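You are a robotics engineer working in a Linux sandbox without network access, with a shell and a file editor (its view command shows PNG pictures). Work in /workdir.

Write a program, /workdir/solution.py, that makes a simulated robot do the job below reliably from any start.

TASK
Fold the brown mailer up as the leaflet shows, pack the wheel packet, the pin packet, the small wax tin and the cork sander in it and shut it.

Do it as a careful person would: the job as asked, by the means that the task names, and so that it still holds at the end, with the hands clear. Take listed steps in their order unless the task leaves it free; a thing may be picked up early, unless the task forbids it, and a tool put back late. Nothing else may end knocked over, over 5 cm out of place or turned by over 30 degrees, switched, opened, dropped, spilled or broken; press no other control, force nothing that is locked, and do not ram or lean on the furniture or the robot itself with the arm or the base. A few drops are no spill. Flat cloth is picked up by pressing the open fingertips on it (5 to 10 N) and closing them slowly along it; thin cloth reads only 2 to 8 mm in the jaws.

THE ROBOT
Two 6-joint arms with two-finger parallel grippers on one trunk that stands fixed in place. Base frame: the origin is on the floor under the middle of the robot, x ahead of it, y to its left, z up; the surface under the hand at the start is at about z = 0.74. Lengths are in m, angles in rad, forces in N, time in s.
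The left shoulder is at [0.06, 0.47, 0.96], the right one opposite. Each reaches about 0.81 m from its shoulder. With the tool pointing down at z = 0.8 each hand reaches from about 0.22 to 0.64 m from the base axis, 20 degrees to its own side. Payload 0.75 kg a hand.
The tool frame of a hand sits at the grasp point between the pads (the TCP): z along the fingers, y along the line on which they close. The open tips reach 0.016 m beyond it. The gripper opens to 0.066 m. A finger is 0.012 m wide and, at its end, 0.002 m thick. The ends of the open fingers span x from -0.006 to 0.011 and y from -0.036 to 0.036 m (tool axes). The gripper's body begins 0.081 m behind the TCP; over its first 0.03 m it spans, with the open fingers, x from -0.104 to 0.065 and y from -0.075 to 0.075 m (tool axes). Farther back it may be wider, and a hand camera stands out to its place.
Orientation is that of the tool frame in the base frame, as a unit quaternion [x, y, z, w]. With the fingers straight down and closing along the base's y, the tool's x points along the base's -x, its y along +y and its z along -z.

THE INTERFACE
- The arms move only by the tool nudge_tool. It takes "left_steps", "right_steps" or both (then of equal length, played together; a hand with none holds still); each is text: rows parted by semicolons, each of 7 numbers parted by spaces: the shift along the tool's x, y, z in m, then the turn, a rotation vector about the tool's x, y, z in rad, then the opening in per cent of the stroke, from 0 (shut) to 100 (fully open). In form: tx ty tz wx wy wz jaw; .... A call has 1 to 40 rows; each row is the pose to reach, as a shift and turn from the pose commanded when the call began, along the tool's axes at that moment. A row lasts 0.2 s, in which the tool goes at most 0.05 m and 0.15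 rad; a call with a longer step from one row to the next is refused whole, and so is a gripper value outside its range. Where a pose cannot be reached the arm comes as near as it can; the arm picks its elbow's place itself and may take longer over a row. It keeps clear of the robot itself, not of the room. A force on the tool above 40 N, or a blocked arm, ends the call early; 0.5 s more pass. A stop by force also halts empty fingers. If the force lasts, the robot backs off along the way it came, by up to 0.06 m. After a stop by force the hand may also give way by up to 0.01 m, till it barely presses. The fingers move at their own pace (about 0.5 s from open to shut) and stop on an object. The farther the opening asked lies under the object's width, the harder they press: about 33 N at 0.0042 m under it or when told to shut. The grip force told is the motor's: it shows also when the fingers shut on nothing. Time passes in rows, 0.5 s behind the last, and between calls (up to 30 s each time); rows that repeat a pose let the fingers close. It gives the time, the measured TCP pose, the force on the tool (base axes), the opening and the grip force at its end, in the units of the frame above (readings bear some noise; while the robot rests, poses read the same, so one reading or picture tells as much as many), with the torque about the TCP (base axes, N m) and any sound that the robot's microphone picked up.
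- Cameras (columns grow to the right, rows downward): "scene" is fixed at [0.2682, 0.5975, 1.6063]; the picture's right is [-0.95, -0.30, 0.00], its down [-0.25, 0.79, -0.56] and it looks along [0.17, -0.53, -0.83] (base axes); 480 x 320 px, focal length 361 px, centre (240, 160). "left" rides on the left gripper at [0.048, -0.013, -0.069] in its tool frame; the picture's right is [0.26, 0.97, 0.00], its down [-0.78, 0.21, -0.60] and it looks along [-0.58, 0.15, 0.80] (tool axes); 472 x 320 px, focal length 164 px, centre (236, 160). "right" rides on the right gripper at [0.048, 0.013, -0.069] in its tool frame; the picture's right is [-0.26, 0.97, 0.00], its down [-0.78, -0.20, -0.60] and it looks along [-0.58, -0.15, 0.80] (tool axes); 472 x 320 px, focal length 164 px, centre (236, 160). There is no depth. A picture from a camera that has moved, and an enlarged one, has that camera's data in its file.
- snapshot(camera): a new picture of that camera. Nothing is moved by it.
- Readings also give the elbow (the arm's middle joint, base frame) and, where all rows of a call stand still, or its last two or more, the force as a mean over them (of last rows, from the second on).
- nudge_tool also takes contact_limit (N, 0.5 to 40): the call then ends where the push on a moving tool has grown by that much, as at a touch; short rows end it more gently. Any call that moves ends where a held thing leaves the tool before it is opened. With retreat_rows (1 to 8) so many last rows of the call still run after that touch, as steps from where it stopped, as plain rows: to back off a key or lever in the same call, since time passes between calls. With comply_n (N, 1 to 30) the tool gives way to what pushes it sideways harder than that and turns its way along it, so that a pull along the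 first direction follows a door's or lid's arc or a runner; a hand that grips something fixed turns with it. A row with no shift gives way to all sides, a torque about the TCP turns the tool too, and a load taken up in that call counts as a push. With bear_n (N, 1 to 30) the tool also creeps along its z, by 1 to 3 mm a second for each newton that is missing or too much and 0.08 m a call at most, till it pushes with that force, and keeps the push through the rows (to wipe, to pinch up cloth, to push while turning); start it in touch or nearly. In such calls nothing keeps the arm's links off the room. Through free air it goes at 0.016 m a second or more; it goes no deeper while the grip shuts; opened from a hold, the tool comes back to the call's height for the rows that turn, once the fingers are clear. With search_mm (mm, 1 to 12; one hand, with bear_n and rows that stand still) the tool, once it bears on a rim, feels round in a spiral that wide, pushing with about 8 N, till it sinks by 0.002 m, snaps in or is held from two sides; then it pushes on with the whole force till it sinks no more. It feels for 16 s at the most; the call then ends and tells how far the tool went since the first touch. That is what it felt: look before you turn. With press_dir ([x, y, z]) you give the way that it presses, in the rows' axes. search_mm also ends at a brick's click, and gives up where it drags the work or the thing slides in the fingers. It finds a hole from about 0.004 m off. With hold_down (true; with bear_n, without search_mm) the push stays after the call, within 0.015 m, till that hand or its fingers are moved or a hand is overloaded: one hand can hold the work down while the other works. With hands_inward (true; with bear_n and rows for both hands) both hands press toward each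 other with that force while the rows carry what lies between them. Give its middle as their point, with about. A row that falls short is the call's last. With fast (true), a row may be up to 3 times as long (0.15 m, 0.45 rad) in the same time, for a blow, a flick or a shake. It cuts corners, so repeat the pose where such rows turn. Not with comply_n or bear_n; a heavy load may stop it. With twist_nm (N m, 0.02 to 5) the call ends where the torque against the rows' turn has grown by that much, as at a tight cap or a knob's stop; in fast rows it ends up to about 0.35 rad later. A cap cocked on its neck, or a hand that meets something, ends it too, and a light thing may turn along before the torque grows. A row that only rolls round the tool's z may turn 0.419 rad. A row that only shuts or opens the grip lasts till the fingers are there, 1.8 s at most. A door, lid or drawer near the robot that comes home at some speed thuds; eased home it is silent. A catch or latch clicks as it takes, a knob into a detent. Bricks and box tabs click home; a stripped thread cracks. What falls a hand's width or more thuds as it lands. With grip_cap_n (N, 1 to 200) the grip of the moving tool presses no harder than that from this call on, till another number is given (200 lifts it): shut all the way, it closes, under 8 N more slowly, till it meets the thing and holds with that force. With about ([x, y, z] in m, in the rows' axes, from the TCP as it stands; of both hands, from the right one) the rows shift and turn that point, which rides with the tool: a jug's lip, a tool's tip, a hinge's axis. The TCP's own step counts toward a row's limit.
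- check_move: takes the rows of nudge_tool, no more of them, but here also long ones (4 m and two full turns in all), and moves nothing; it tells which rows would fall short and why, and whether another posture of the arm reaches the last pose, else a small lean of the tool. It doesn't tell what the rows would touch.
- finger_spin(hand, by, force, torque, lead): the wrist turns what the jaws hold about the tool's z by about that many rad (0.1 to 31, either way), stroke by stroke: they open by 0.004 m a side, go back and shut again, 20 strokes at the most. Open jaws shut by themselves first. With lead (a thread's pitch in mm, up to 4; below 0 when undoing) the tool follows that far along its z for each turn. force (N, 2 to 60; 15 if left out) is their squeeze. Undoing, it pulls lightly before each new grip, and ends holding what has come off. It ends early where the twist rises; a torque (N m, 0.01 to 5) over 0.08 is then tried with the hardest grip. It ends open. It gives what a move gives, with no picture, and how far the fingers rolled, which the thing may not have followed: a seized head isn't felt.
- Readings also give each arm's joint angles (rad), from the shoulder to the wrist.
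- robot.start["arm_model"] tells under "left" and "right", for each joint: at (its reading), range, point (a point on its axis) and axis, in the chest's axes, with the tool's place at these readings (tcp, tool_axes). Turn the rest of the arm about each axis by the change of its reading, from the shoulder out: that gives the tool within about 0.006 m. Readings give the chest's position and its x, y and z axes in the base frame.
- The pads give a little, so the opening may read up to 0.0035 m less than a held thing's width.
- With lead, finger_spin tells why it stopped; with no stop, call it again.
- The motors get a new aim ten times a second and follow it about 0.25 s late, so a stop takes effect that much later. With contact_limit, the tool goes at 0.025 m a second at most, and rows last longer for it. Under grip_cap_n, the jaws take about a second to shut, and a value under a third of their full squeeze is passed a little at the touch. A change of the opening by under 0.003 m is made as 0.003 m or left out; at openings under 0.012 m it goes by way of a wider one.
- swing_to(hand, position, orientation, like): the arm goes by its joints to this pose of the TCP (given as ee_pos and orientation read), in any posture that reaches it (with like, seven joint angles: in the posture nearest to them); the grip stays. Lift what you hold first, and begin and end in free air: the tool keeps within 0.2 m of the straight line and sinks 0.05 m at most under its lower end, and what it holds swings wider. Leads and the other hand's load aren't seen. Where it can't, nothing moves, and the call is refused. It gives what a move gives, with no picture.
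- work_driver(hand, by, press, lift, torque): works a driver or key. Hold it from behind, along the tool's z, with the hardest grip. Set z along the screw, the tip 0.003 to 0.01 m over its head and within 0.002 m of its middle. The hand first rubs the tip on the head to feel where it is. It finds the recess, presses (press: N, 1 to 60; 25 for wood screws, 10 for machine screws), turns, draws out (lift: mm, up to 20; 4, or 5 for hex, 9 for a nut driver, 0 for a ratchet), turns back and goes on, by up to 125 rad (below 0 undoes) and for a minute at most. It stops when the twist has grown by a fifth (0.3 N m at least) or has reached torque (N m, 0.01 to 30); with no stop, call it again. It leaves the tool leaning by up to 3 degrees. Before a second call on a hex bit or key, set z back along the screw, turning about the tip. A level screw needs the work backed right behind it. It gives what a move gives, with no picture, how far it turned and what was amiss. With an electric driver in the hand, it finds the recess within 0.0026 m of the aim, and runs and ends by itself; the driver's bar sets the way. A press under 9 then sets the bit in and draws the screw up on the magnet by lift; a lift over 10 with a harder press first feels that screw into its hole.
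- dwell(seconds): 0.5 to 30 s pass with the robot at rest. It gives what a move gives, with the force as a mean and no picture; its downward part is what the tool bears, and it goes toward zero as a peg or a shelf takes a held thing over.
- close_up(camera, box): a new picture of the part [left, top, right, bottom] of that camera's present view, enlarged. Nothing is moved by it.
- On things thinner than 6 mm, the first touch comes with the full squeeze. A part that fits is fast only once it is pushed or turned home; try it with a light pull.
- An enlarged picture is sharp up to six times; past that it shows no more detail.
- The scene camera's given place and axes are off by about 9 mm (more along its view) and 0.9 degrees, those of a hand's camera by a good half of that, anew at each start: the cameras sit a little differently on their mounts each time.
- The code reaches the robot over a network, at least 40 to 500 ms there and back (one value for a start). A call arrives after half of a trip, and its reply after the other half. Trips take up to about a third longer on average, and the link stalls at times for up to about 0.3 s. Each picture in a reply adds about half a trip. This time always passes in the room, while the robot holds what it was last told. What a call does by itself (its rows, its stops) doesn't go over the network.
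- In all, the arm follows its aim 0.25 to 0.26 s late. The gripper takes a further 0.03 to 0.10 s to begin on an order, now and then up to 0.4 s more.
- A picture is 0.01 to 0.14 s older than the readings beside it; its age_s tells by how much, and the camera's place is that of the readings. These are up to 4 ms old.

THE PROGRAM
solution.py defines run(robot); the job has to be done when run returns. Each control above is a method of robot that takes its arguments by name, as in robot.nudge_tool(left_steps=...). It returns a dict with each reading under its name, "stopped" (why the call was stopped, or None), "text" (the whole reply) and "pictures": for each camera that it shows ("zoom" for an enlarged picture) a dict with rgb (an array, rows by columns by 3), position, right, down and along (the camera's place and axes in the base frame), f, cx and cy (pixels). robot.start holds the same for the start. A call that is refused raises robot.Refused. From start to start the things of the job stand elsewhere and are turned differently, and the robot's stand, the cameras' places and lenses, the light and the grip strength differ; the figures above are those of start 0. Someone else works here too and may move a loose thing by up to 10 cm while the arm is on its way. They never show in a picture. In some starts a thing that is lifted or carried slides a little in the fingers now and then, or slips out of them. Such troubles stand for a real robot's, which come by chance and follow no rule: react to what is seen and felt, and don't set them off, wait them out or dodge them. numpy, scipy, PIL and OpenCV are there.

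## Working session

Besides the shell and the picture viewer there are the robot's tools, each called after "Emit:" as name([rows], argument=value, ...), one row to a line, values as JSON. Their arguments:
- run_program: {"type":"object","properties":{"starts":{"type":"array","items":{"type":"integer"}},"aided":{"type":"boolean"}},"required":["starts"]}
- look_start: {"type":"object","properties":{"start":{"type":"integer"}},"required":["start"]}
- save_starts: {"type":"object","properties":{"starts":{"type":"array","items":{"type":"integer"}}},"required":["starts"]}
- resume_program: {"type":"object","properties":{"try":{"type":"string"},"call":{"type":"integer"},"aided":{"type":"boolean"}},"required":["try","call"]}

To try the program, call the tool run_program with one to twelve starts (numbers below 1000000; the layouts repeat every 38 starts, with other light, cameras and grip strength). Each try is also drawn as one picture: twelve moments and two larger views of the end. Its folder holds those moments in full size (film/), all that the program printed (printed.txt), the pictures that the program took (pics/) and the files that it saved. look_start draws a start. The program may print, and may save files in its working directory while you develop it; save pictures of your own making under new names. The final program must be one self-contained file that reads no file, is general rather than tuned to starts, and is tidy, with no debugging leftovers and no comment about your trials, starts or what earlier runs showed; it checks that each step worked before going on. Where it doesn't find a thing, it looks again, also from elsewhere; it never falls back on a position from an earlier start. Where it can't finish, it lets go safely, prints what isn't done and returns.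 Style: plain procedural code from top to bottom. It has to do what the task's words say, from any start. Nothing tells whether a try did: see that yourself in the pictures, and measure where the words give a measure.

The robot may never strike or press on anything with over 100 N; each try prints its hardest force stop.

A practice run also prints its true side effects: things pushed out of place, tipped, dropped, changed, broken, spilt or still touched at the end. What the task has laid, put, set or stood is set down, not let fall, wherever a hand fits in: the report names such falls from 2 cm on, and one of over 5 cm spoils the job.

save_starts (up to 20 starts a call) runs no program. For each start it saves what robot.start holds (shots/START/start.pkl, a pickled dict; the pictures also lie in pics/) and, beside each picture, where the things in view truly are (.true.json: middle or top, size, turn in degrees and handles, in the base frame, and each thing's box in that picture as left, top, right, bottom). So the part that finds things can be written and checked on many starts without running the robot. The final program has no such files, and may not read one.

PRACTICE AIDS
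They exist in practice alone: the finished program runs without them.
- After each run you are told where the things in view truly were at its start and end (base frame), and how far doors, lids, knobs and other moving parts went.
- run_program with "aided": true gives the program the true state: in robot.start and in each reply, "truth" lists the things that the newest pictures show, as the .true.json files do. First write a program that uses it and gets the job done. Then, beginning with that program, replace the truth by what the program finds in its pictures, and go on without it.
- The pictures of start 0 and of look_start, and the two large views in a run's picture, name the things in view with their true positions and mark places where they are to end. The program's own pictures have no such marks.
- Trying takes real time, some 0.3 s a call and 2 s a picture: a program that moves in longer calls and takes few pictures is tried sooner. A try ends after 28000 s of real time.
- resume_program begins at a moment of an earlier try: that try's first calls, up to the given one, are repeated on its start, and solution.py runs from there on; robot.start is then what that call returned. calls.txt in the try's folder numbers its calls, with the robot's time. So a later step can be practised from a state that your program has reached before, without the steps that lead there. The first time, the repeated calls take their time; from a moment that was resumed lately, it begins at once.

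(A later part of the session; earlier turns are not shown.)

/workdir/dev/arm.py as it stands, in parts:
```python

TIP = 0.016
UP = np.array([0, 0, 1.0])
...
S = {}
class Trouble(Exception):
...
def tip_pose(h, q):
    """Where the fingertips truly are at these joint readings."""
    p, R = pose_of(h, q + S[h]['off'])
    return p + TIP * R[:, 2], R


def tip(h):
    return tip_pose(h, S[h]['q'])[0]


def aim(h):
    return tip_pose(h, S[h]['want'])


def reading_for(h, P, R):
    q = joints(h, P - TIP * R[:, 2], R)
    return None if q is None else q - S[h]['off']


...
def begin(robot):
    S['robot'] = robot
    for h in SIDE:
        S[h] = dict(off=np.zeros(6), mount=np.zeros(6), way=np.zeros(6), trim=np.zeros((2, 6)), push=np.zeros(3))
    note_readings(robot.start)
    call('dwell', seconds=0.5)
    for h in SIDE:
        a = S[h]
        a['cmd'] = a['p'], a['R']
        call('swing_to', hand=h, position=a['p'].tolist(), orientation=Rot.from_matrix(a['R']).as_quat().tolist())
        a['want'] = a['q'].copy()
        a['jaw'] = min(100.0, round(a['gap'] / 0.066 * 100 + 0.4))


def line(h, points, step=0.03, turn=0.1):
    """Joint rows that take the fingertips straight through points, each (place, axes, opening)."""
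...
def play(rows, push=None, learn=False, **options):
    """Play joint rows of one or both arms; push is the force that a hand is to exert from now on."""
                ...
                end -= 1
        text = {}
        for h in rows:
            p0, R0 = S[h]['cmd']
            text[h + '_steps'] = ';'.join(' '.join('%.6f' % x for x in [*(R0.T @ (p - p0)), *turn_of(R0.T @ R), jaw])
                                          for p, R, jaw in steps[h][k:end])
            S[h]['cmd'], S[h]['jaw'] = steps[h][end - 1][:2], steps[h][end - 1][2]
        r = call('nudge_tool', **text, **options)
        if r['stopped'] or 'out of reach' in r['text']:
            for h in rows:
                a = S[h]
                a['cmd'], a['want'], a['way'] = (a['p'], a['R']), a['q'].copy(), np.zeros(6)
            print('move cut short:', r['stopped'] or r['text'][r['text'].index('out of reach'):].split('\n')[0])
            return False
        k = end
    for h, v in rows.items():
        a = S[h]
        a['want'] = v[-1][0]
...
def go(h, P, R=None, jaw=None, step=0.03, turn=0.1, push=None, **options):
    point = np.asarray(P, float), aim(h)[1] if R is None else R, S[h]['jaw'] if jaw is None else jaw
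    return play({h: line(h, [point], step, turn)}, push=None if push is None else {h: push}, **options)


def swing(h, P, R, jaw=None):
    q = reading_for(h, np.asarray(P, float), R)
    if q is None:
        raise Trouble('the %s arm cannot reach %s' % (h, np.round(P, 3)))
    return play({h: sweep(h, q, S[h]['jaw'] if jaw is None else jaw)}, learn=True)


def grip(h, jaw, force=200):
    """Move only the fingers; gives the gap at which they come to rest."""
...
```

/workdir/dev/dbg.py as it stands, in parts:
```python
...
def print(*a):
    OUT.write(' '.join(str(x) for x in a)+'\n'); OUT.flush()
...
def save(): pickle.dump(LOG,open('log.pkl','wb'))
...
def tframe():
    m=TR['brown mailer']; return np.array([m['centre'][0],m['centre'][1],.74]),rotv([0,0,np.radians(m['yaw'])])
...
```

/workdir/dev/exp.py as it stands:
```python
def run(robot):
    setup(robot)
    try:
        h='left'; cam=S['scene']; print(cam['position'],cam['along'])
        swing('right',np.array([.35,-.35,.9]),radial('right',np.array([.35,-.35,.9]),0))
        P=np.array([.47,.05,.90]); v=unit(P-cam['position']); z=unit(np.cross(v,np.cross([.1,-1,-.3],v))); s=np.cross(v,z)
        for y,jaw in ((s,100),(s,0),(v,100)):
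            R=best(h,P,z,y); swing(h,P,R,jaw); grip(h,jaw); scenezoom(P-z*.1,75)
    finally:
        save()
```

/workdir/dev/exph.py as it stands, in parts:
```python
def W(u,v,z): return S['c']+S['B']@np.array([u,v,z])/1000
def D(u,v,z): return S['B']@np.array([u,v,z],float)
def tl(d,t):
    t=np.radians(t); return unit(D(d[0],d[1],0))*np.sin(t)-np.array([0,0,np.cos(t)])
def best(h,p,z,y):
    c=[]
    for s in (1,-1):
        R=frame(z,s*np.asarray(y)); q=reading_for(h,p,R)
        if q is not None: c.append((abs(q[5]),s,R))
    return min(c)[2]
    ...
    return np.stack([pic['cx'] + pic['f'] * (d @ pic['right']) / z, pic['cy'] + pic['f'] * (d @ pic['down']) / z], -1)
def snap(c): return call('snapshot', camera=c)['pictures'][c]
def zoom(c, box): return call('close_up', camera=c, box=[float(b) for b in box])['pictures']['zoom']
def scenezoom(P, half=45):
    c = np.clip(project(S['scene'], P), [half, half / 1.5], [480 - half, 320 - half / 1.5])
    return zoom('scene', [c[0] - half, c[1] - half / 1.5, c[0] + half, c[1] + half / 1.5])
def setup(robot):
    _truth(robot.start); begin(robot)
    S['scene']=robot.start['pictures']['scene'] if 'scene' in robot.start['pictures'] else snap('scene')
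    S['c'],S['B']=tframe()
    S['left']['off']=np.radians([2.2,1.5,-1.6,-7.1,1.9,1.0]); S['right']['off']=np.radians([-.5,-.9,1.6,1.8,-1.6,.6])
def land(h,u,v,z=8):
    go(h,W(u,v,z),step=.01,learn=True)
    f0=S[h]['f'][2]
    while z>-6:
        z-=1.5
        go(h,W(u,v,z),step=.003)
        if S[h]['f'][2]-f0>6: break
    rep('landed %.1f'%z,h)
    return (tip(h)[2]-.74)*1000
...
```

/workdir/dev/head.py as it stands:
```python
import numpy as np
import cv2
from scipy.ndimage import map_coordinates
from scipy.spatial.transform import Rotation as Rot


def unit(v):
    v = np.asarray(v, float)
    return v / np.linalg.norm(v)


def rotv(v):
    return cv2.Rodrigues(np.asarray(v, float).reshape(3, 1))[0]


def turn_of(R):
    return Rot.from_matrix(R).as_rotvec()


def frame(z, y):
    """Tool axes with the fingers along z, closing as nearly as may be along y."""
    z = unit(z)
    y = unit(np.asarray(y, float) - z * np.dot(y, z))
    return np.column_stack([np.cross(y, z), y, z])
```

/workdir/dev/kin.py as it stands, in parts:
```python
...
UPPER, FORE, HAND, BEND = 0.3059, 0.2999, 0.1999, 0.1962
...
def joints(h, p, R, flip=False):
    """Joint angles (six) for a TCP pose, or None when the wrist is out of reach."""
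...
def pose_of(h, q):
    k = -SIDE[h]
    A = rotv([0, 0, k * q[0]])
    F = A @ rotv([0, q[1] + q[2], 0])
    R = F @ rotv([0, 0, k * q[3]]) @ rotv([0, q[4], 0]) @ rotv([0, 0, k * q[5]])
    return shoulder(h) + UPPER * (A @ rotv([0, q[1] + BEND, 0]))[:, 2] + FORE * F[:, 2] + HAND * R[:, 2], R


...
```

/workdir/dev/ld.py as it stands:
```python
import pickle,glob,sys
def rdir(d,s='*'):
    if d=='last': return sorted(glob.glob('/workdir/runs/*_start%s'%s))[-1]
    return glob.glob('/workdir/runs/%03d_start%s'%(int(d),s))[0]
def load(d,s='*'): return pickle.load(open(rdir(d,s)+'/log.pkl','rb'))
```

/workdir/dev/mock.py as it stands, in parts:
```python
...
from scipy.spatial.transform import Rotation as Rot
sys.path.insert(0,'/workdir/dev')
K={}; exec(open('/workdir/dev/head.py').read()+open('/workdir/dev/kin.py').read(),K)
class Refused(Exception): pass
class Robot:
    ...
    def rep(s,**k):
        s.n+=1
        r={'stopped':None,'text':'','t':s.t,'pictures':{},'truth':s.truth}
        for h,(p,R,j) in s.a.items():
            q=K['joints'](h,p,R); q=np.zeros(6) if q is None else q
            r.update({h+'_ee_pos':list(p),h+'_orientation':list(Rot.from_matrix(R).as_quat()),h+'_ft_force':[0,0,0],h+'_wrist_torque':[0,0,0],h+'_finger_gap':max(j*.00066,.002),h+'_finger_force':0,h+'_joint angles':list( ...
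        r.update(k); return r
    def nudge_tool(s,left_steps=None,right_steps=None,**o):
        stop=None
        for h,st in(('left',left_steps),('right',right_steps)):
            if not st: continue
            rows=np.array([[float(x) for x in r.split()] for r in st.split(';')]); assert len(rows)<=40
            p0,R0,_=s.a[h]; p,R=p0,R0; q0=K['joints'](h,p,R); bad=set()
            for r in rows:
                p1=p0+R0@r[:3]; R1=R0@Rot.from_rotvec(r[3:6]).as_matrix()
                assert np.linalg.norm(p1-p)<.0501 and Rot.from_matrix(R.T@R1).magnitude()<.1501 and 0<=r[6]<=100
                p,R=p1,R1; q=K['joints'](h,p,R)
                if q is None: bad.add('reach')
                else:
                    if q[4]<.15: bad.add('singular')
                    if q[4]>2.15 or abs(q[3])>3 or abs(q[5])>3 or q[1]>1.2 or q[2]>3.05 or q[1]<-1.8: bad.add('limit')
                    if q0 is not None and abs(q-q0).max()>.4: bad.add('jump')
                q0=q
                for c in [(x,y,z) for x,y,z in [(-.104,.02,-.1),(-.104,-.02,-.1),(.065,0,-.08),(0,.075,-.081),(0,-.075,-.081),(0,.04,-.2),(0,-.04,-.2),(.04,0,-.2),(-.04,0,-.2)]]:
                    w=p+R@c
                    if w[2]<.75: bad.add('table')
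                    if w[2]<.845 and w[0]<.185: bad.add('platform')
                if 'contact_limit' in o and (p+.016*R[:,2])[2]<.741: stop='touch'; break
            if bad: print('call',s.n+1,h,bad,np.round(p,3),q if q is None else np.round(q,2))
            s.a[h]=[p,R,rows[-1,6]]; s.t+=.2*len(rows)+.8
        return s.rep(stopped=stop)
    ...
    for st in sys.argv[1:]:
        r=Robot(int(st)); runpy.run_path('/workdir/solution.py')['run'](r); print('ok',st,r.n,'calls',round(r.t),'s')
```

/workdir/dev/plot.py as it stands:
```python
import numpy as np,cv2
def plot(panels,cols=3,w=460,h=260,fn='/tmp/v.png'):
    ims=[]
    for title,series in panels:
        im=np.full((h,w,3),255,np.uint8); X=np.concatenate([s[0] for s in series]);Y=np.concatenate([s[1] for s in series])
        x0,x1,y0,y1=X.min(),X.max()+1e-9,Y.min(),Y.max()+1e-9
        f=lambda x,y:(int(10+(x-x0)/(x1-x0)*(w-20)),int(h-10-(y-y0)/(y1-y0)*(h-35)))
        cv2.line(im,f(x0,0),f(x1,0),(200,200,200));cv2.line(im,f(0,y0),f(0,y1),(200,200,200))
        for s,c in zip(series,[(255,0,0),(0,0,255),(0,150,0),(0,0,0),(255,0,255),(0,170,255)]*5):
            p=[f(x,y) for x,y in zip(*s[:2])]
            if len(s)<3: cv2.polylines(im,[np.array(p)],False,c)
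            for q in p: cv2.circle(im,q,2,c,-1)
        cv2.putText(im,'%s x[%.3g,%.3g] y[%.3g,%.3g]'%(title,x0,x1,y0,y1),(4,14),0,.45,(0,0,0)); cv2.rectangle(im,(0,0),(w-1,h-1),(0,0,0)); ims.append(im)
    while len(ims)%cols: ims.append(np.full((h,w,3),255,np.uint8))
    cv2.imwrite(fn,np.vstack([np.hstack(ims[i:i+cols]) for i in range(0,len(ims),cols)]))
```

Emit:
run_program(starts=[36], aided=true)

```text
start 36: the program ran to its end; ended at 17 s after 13 calls; force stops 0; side effects: none; picture: runs/023_start36/film.png
truly, at the start (base frame, m): brown mailer middle [0.33, 0.13, 0.741], turned -84.0 degrees; wheel packet middle [0.423, -0.206, 0.765], turned -6.0 degrees; brown mailer inside top [0.334, 0.13, 0.743], turned -84.0 degrees; pin packet middle [0.421, -0.278, 0.765], turned 7.0 degrees; small wax tin middle [0.329, -0.206, 0.765], turned -90.0 degrees; cork sander middle [0.329, -0.278, 0.765], turned -12.0 degrees; goods board middle [0.375, -0.24, 0.748], turned -90.0 degrees; brown mailer right outer wall middle [0.343, 0.008, 0.741], turned to -0.0 degrees (shut 90.0, open 0.0); brown mailer right back ear middle [0.426, 0.024, 0.741], turned to 0.0 degrees (shut 90.0, open 0.0); brown mailer back wall middle [0.416, 0.139, 0.741], turned to -0.0 degrees (shut 90.0, open 0.0); brown mailer right wall top middle [0.346, -0.024, 0.741], turned to 0.0 degrees (shut 90.0, open 0.0); brown mailer right front ear middle [0.258, 0.007, 0.741], turned to -0.0 degrees (shut 90.0, open 0.0); brown mailer front wall middle [0.246, 0.121, 0.741], turned to 0.0 degrees (shut 90.0, open 0.0); brown mailer right inner wall middle [0.35, -0.056, 0.741], turned to 0.0 degrees (shut 90.0, open 0.0); brown mailer right lid wing middle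 [0.51, 0.045, 0.741], turned to 0.0 degrees (shut 90.0, open 0.0); brown mailer lid middle [0.499, 0.147, 0.741], turned to -0.0 degrees (shut 90.0, open 0.0)
truly, at the end (base frame, m): brown mailer middle [0.33, 0.13, 0.741], turned -84.0 degrees; wheel packet middle [0.423, -0.206, 0.765], turned -6.0 degrees; brown mailer inside top [0.334, 0.13, 0.743], turned -84.0 degrees; pin packet middle [0.421, -0.278, 0.765], turned 7.0 degrees; small wax tin middle [0.329, -0.206, 0.765], turned -90.0 degrees; cork sander middle [0.329, -0.278, 0.765], turned -12.0 degrees; brown mailer right lid wing middle [0.51, 0.045, 0.741], turned to 0.0 degrees (shut 90.0, open 0.0); brown mailer right back ear middle [0.426, 0.024, 0.741], turned to 0.0 degrees (shut 90.0, open 0.0); brown mailer back wall middle [0.416, 0.139, 0.741], turned to -0.0 degrees (shut 90.0, open 0.0); brown mailer lid middle [0.499, 0.147, 0.741], turned to -0.0 degrees (shut 90.0, open 0.0); goods board middle [0.375, -0.24, 0.748], turned -90.0 degrees; brown mailer right outer wall middle [0.343, 0.008, 0.741], turned to -0.0 degrees (shut 90.0, open 0.0); brown mailer right wall top middle [0.346, -0.024, 0.741], turned to 0.0 degrees (shut 90.0, open 0.0); brown mailer tuck flap middle [0.579, 0.156, 0.741], turned to -0.0 degrees (shut 90.0, open 0.0); brown mailer right inner wall middle [0.35, -0.056, 0.741], turned to 0.0 degrees (shut 90.0, open 0.0); brown mailer left lid wing middle [0.489, 0.25, 0.741], turned to 0.0 degrees (shut 90.0, open 0.0)
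truly, parts that move: brown mailer right outer wall turns from 90 (shut) to 0 (open) degrees: -0 at the start, -0 to -0 on the way, -0 at the end; brown mailer right back ear turns from 90 (shut) to 0 (open) degrees: 0 at the start, 0 to 0 on the way, 0 at the end; brown mailer back wall turns from 90 (shut) to 0 (open) degrees: -0 at the start, -0 to -0 on the way, -0 at the end; brown mailer right wall top turns from 90 (shut) to 0 (open) degrees: 0 at the start, 0 to 0 on the way, 0 at the end; brown mailer right front ear turns from 90 (shut) to 0 (open) degrees: -0 at the start, -0 to -0 on the way, -0 at the end; brown mailer front wall turns from 90 (shut) to 0 (open) degrees: 0 at the start, 0 to 0 on the way, 0 at the end; brown mailer right inner wall turns from 90 (shut) to 0 (open) degrees: 0 at the start, 0 to 0 on the way, 0 at the end; brown mailer right lid wing turns from 90 (shut) to 0 (open) degrees: 0 at the start, 0 to 0 on the way, 0 at the end
```

```bash
cd /workdir; cat > /tmp/hand.py <<'E'
import sys; sys.path.insert(0,'/workdir/dev')
from ld import *
exec(open('/workdir/dev/head.py').read()+open('/workdir/dev/kin.py').read())
L=load('last'); out=[]
for n,a,r in L:
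    if 'left_joint angles' in r: q=np.delete(r['left_joint angles'],2)+np.radians([2.2,1.5,-1.6,-7.1,1.9,1.0])
    if n=='close_up':
        pic=r['pictures']['zoom']; p,R=pose_of('left',q); p=p+.016*R[:,2]
        ax=1 if abs(R[:,0]@pic['along'])>.7 else 0
        k=2; zs=np.arange(-260,30,1/k); ss=np.arange(-125,125,1/k)
        Z,Sx=np.meshgrid(zs,ss,indexing='ij'); d=p+Z[...,None]*R[:,2]/1e3+Sx[...,None]*R[:,ax]/1e3-pic['position']; z=d@pic['along']
        im=cv2.remap(np.asarray(pic['rgb']),(pic['cx']+pic['f']*(d@pic['right'])/z).astype('f4'),(pic['cy']+pic['f']*(d@pic['down'])/z).astype('f4'),1)
        im=(255*(im/255.)**.6).astype('u1')
        for t in range(-250,30,25): cv2.line(im,(0,(t+260)*k),(8,(t+260)*k),(255,0,0)); cv2.putText(im,str(t),(10,(t+260)*k+4),0,.35,(255,0,0)); im[(t+260)*k,::6]=(255,0,0)
        for t in range(-100,101,25): cv2.putText(im,'xy'[ax]+str(t),((t+125)*k-12,12),0,.35,(255,255,0)); im[::6,(t+125)*k]=(255,0,0)
        out.append(im)
cv2.imwrite('/tmp/v.png',np.hstack(out)[...,::-1])
E
python3 /tmp/hand.py
```

```text
(no output)
```

View /tmp/v.png

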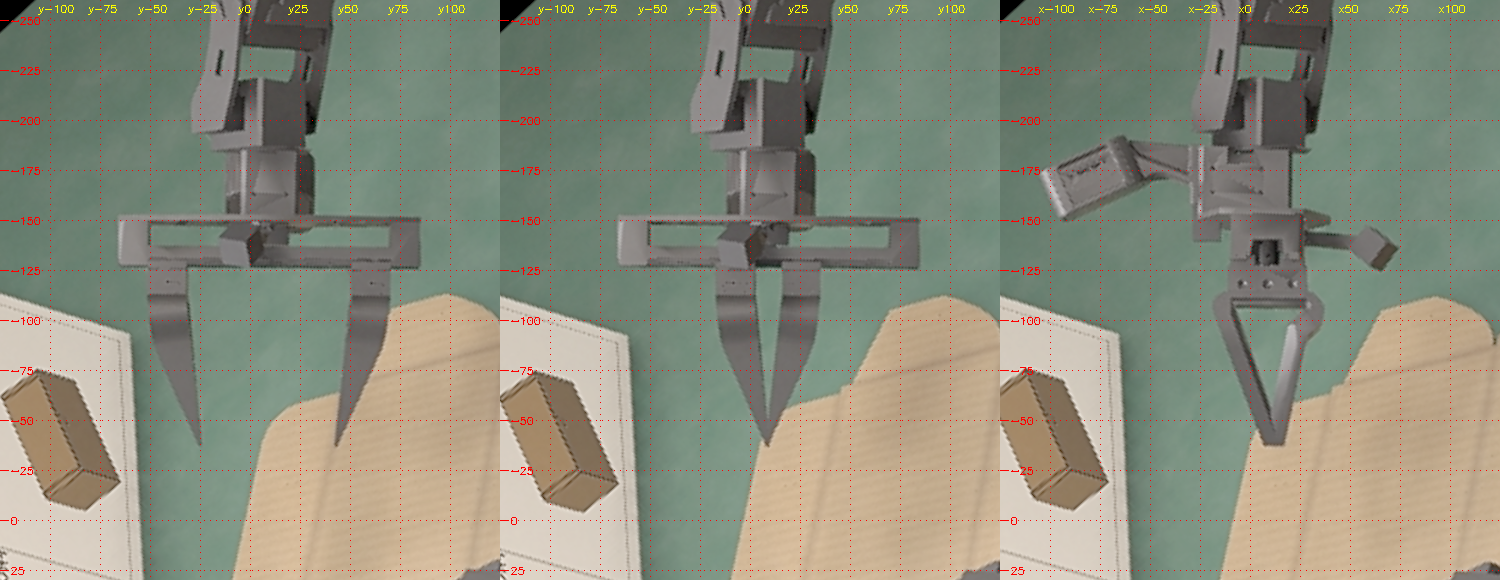

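```bash
cd /workdir
python3 - <<'E'
s=open('/workdir/dev/arm.py').read()
s=s.replace("TIP = 0.016","TIP = np.array([0.0025, 0, 0.016])").replace("return p + TIP * R[:, 2], R","return p + R @ TIP + S[h]['bias'], R").replace("joints(h, P - TIP * R[:, 2], R)","joints(h, P - R @ TIP - S[h]['bias'], R)").replace("push=np.zeros(3))","push=np.zeros(3), bias=np.zeros(3))")
s=s.replace("""        if r['stopped'] or 'out of reach' in r['text']:
""","""        if r['stopped'] or 'out of reach' in r['text']:
""")
open('/workdir/dev/arm.py','w').write(s)
s=open('/workdir/dev/exph.py').read()
s=s[:s.index('def land(')]
s+="""    S['left']['bias'][2]=.0022; S['right']['bias'][2]=-.0019
def locate(): S['c'],S['B']=tframe()
"""
open('/workdir/dev/exph.py','w').write(s)
E
cat > dev/moves.py <<'E'


def land(h, P, above=0.006, force=6):
    """Lower the fingertips onto whatever lies at P until they press lightly."""
    go(h, P + UP * (above + 0.012), step=0.015, learn=True)
    go(h, P + UP * above, step=0.006, learn=True)
    free = S[h]['f'][2]
    for z in np.arange(above - 0.0015, -0.012, -0.0015):
        go(h, P + UP * z)
        if S[h]['f'][2] - free > force:
            return
    raise Trouble('the %s hand felt nothing where the mailer should lie' % h)


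def pinch_roll(edge, inward, length, roll=52, h='left', lump=None):
    """Raise a flat panel: one finger presses just behind its crease, the other takes its edge, and the hand rolls."""
    d = D(*inward, 0)
    axis = np.cross(UP, d)
    P = W(*edge, 1.3) + d * (0.033 - min(0.004, (0.063 - length / 1000) / 2))
    R = best(h, P, tl(inward, 2), d)
    if lump is not None and R[:, 0] @ D(*lump, 0) > 0: R = R @ rotv([0, 0, np.pi])
    swing(h, P + UP * 0.08, R, 100)
    land(h, P); rep('landed')
    go(h, aim(h)[0] - UP * 0.001)
    grip(h, 60, 6); rep('pinched')
    P = tip(h)
    pivot = P + d * (S[h]['gap'] / 2 + 0.001)
    turns = [rotv(axis * a) for a in np.radians(np.linspace(0, roll, 24)[1:])]
    play({h: line(h, [(pivot + M @ (P - pivot), M @ R, 60) for M in turns])}, push={h: -8 * UP}); rep('rolled')
    grip(h, 100)
    go(h, aim(h)[0] + UP * 0.06 + d * 0.01); rep('off')


def wall_pose(crease, inward, r, lean, angle, back=0, gap=0, sign=1):
    """The hand on a panel at this angle, its tips r mm from the crease, turned back about the outer tip."""
    d = D(*inward, 0)
    a, lean, back = np.radians([angle, lean, back])
    radial, normal = -d * np.cos(a) + UP * np.sin(a), d * np.sin(a) + UP * np.cos(a)
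    z = -np.cos(lean) * radial - np.sin(lean) * np.cross(UP, d)
    y, z = np.cos(back) * normal - np.sin(back) * z, np.cos(back) * z + np.sin(back) * normal
    P = W(*crease, 1.5) + radial * r / 1000
    if gap:
        P = P - normal * 0.0015 + y * gap / 2000
    return P, frame(z, sign * y), min(100, gap / 0.66)


def fold_over(crease, inward, r, lean=0, first=42, last=140, h='left', sign=None):
    """Take a raised panel by its faces and fold it flat over its crease, so that it springs back upright."""
    if sign is None:
        sign = min((1, -1), key=lambda s: max(abs(reading_for(h, *wall_pose(crease, inward, r, lean, a, sign=s)[:2])[5]) for a in (first, 90, last)))
    P, R, _ = wall_pose(crease, inward, r, lean, first, sign=sign)
    swing(h, P - R[:, 2] * 0.04 + UP * 0.05, R, 95)
    go(h, P - R[:, 2] * 0.035, step=0.01, learn=True)
    go(h, P, step=0.006); rep('at edge')
    grip(h, 0, 25); rep('gripped')
    if not 0.001 < S[h]['gap'] < 0.008: raise Trouble('missed')
    play({h: line(h, [wall_pose(crease, inward, r, lean, a, sign=sign) for a in np.linspace(first, last, 24)[1:]])}); rep('over')
    for a, back, gap in ((5, 13, 13), (10, 31, 18), (16, 50, 26), (22, 65, 32), (29, 77, 34), (36, 88, 34), (180 - last, 98, 34), (186 - last, 104, 34)):
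        go(h, *wall_pose(crease, inward, r, lean, last + a, back, gap, sign), turn=0.06, step=0.004); rep('press')
    R = aim(h)[1]
    play({h: line(h, [(wall_pose(crease, inward, r, lean, a, 0, 0.01)[0] + R[:, 1] * sign * 0.017, R, 52) for a in (170, 150, 130, 110, 95)], step=0.006)}); rep('let up')
    go(h, aim(h)[0] + UP * 0.06); rep('off')


def drag(P1, h='left'):
    P = W(0, 0, 3)
    R = best(h, P, -UP, D(1, 0, 0))
    swing(h, P + UP * 0.08, R, 100)
    land(h, P, force=4); rep('on')
    go(h, tip(h) + np.r_[P1 - P[:2], 0], step=0.008, push=-4 * UP); rep('dragged')
    go(h, aim(h)[0] + UP * 0.06)
E
cat > dev/exp.py <<'E'
def run(robot):
    setup(robot)
    try:
        swing('right',np.array([.35,-.35,.9]),radial('right',np.array([.35,-.35,.9]),0))
        drag(np.array([.39,.22])); locate(); print(S['c'],TR['brown mailer']['yaw'])
        for _ in range(3):
            pinch_roll((-30,-114.8),(0,1),58.3); locate()
            if TR['front']['now']>14: break
        fold_over((-30,-56.5),(0,1),34); locate(); scenezoom(W(0,0,30),80)
        for _ in range(3):
            pinch_roll((-102,111.7),(0,-1),55.2); locate()
            if TR['back']['now']>14: break
        scenezoom(W(0,0,30),80)
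        fold_over((-108,56.5),(0,-1),38,lean=-45,first=46,last=135); locate(); scenezoom(W(0,0,30),80)
    finally:
        save()
E
cat > dev/x.sh <<'E'
#!/bin/bash
cd /workdir; dev/b.sh head.py kin.py arm.py model.py dbg.py exph.py moves.py exp.py && python3 dev/mock.py ${1:-36}
E
chmod +x dev/x.sh
python3 - <<'E'
s=open('/workdir/dev/mock.py').read()
s=s.replace("h+'_ft_force':[0,0,0]","h+'_ft_force':[0,0,20*((p+.016*R[:,2])[2]<.742)]")
s=s.replace("[(-.104,.02,-.1),(-.104,-.02,-.1),(.065,0,-.08),(0,.075,-.081),(0,-.075,-.081),(0,.04,-.2),(0,-.04,-.2),(.04,0,-.2),(-.04,0,-.2)]","[(-.11,.02,-.125),(-.11,-.02,-.125),(-.1,.02,-.097),(-.1,-.02,-.097),(.065,0,-.08),(.02,.075,-.074),(.02,-.075,-.074),(-.018,.075,-.074),(-.018,-.075,-.074),(0,.04,-.2),(0,-.04,-.2),(.04,0,-.2),(-.04,0,-.2)]")
s=s.replace("w=p+R@c\n","w=TP+TR@c\n").replace("                q0=q\n","                q0=q; TP,TR=K['pose_of'](h,q+s.G['S'][h]['off']) if q is not None else (p,R)\n").replace("if w[2]<.75:","if w[2]<.744:")
s=s.replace("20*((p+.016*R[:,2])[2]<.742)","20*((K['pose_of'](h,q+s.G['S'][h]['off'])[0]+.016*R[:,2])[2]<.739+.008*(h=='right'))")
s=s.replace("r=Robot(int(st)); runpy.run_path('/workdir/solution.py')['run'](r);","r=Robot(int(st)); r.G={}; exec(compile(open('/workdir/solution.py').read(),'/workdir/solution.py','exec'),r.G); r.G['run'](r);")
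open('/workdir/dev/mock.py','w').write(s)
E
dev/x.sh
```

```text
call 17 left {'platform'} [0.242 0.149 0.777] [ 1.03  0.41  2.06  0.07  0.63 -0.37]
call 18 left {'platform'} [0.243 0.149 0.766] [ 1.03  0.44  2.06  0.07  0.59 -0.37]
call 19 left {'platform'} [0.243 0.149 0.764] [ 1.03  0.44  2.06  0.07  0.59 -0.37]
call 20 left {'platform'} [0.243 0.149 0.763] [ 1.03  0.45  2.06  0.07  0.59 -0.37]
call 21 left {'platform'} [0.243 0.149 0.761] [ 1.03  0.45  2.06  0.07  0.58 -0.37]
call 22 left {'platform'} [0.243 0.149 0.76 ] [ 1.03  0.46  2.06  0.07  0.58 -0.37]
call 23 left {'platform'} [0.243 0.149 0.759] [ 1.03  0.46  2.06  0.07  0.57 -0.37]
call 24 left {'platform'} [0.243 0.149 0.757] [ 1.03  0.46  2.06  0.07  0.57 -0.37]
call 25 left {'platform'} [0.243 0.149 0.757] [ 1.03  0.46  2.06  0.07  0.57 -0.37]
call 26 left {'platform'} [0.275 0.14  0.77 ] [ 0.67  0.84  1.57  0.69  1.41 -1.07]
call 29 left {'platform'} [0.201 0.164 0.846] [ 1.54  0.3   2.17 -0.88  1.04  0.79]
call 30 left {'platform'} [0.206 0.164 0.79 ] [ 1.53  0.48  2.16 -0.96  0.95  0.95]
call 31 left {'platform'} [0.232 0.17  0.767] [ 1.45  0.55  2.16 -1.07  0.89  1.  ]
call 32 left {'platform'} [0.232 0.17  0.767] [ 1.45  0.55  2.16 -1.07  0.89  1.  ]
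call 33 left {'platform'} [0.232 0.17  0.767] [ 1.45  0.55  2.16 -1.07  0.89  1.  ]
call 34 left {'platform'} [0.319 0.142 0.787] [ 0.6   0.88  1.4   0.67  1.55 -1.05]
ok 36 77 calls 128 s
```

```bash
cd /workdir; ls; ls dev; cat dev/x.sh dev/o.sh
```

```text
__pycache__
dev
pics
runs
shots
solution.py
start0
arm.py
b.sh
base.py
dbg.py
exp.py
exph.py
flatfit.py
head.py
kin.py
ld.py
mock.py
model.py
moves.py
o.sh
plot.py
sheet.py
x.sh
#!/bin/bash
cd /workdir; dev/b.sh head.py kin.py arm.py model.py dbg.py exph.py moves.py exp.py && python3 dev/mock.py ${1:-36}
cd /workdir; cat $(ls -d runs/* | tail -1)/out.txt | cut -c1-${1:-170}
```

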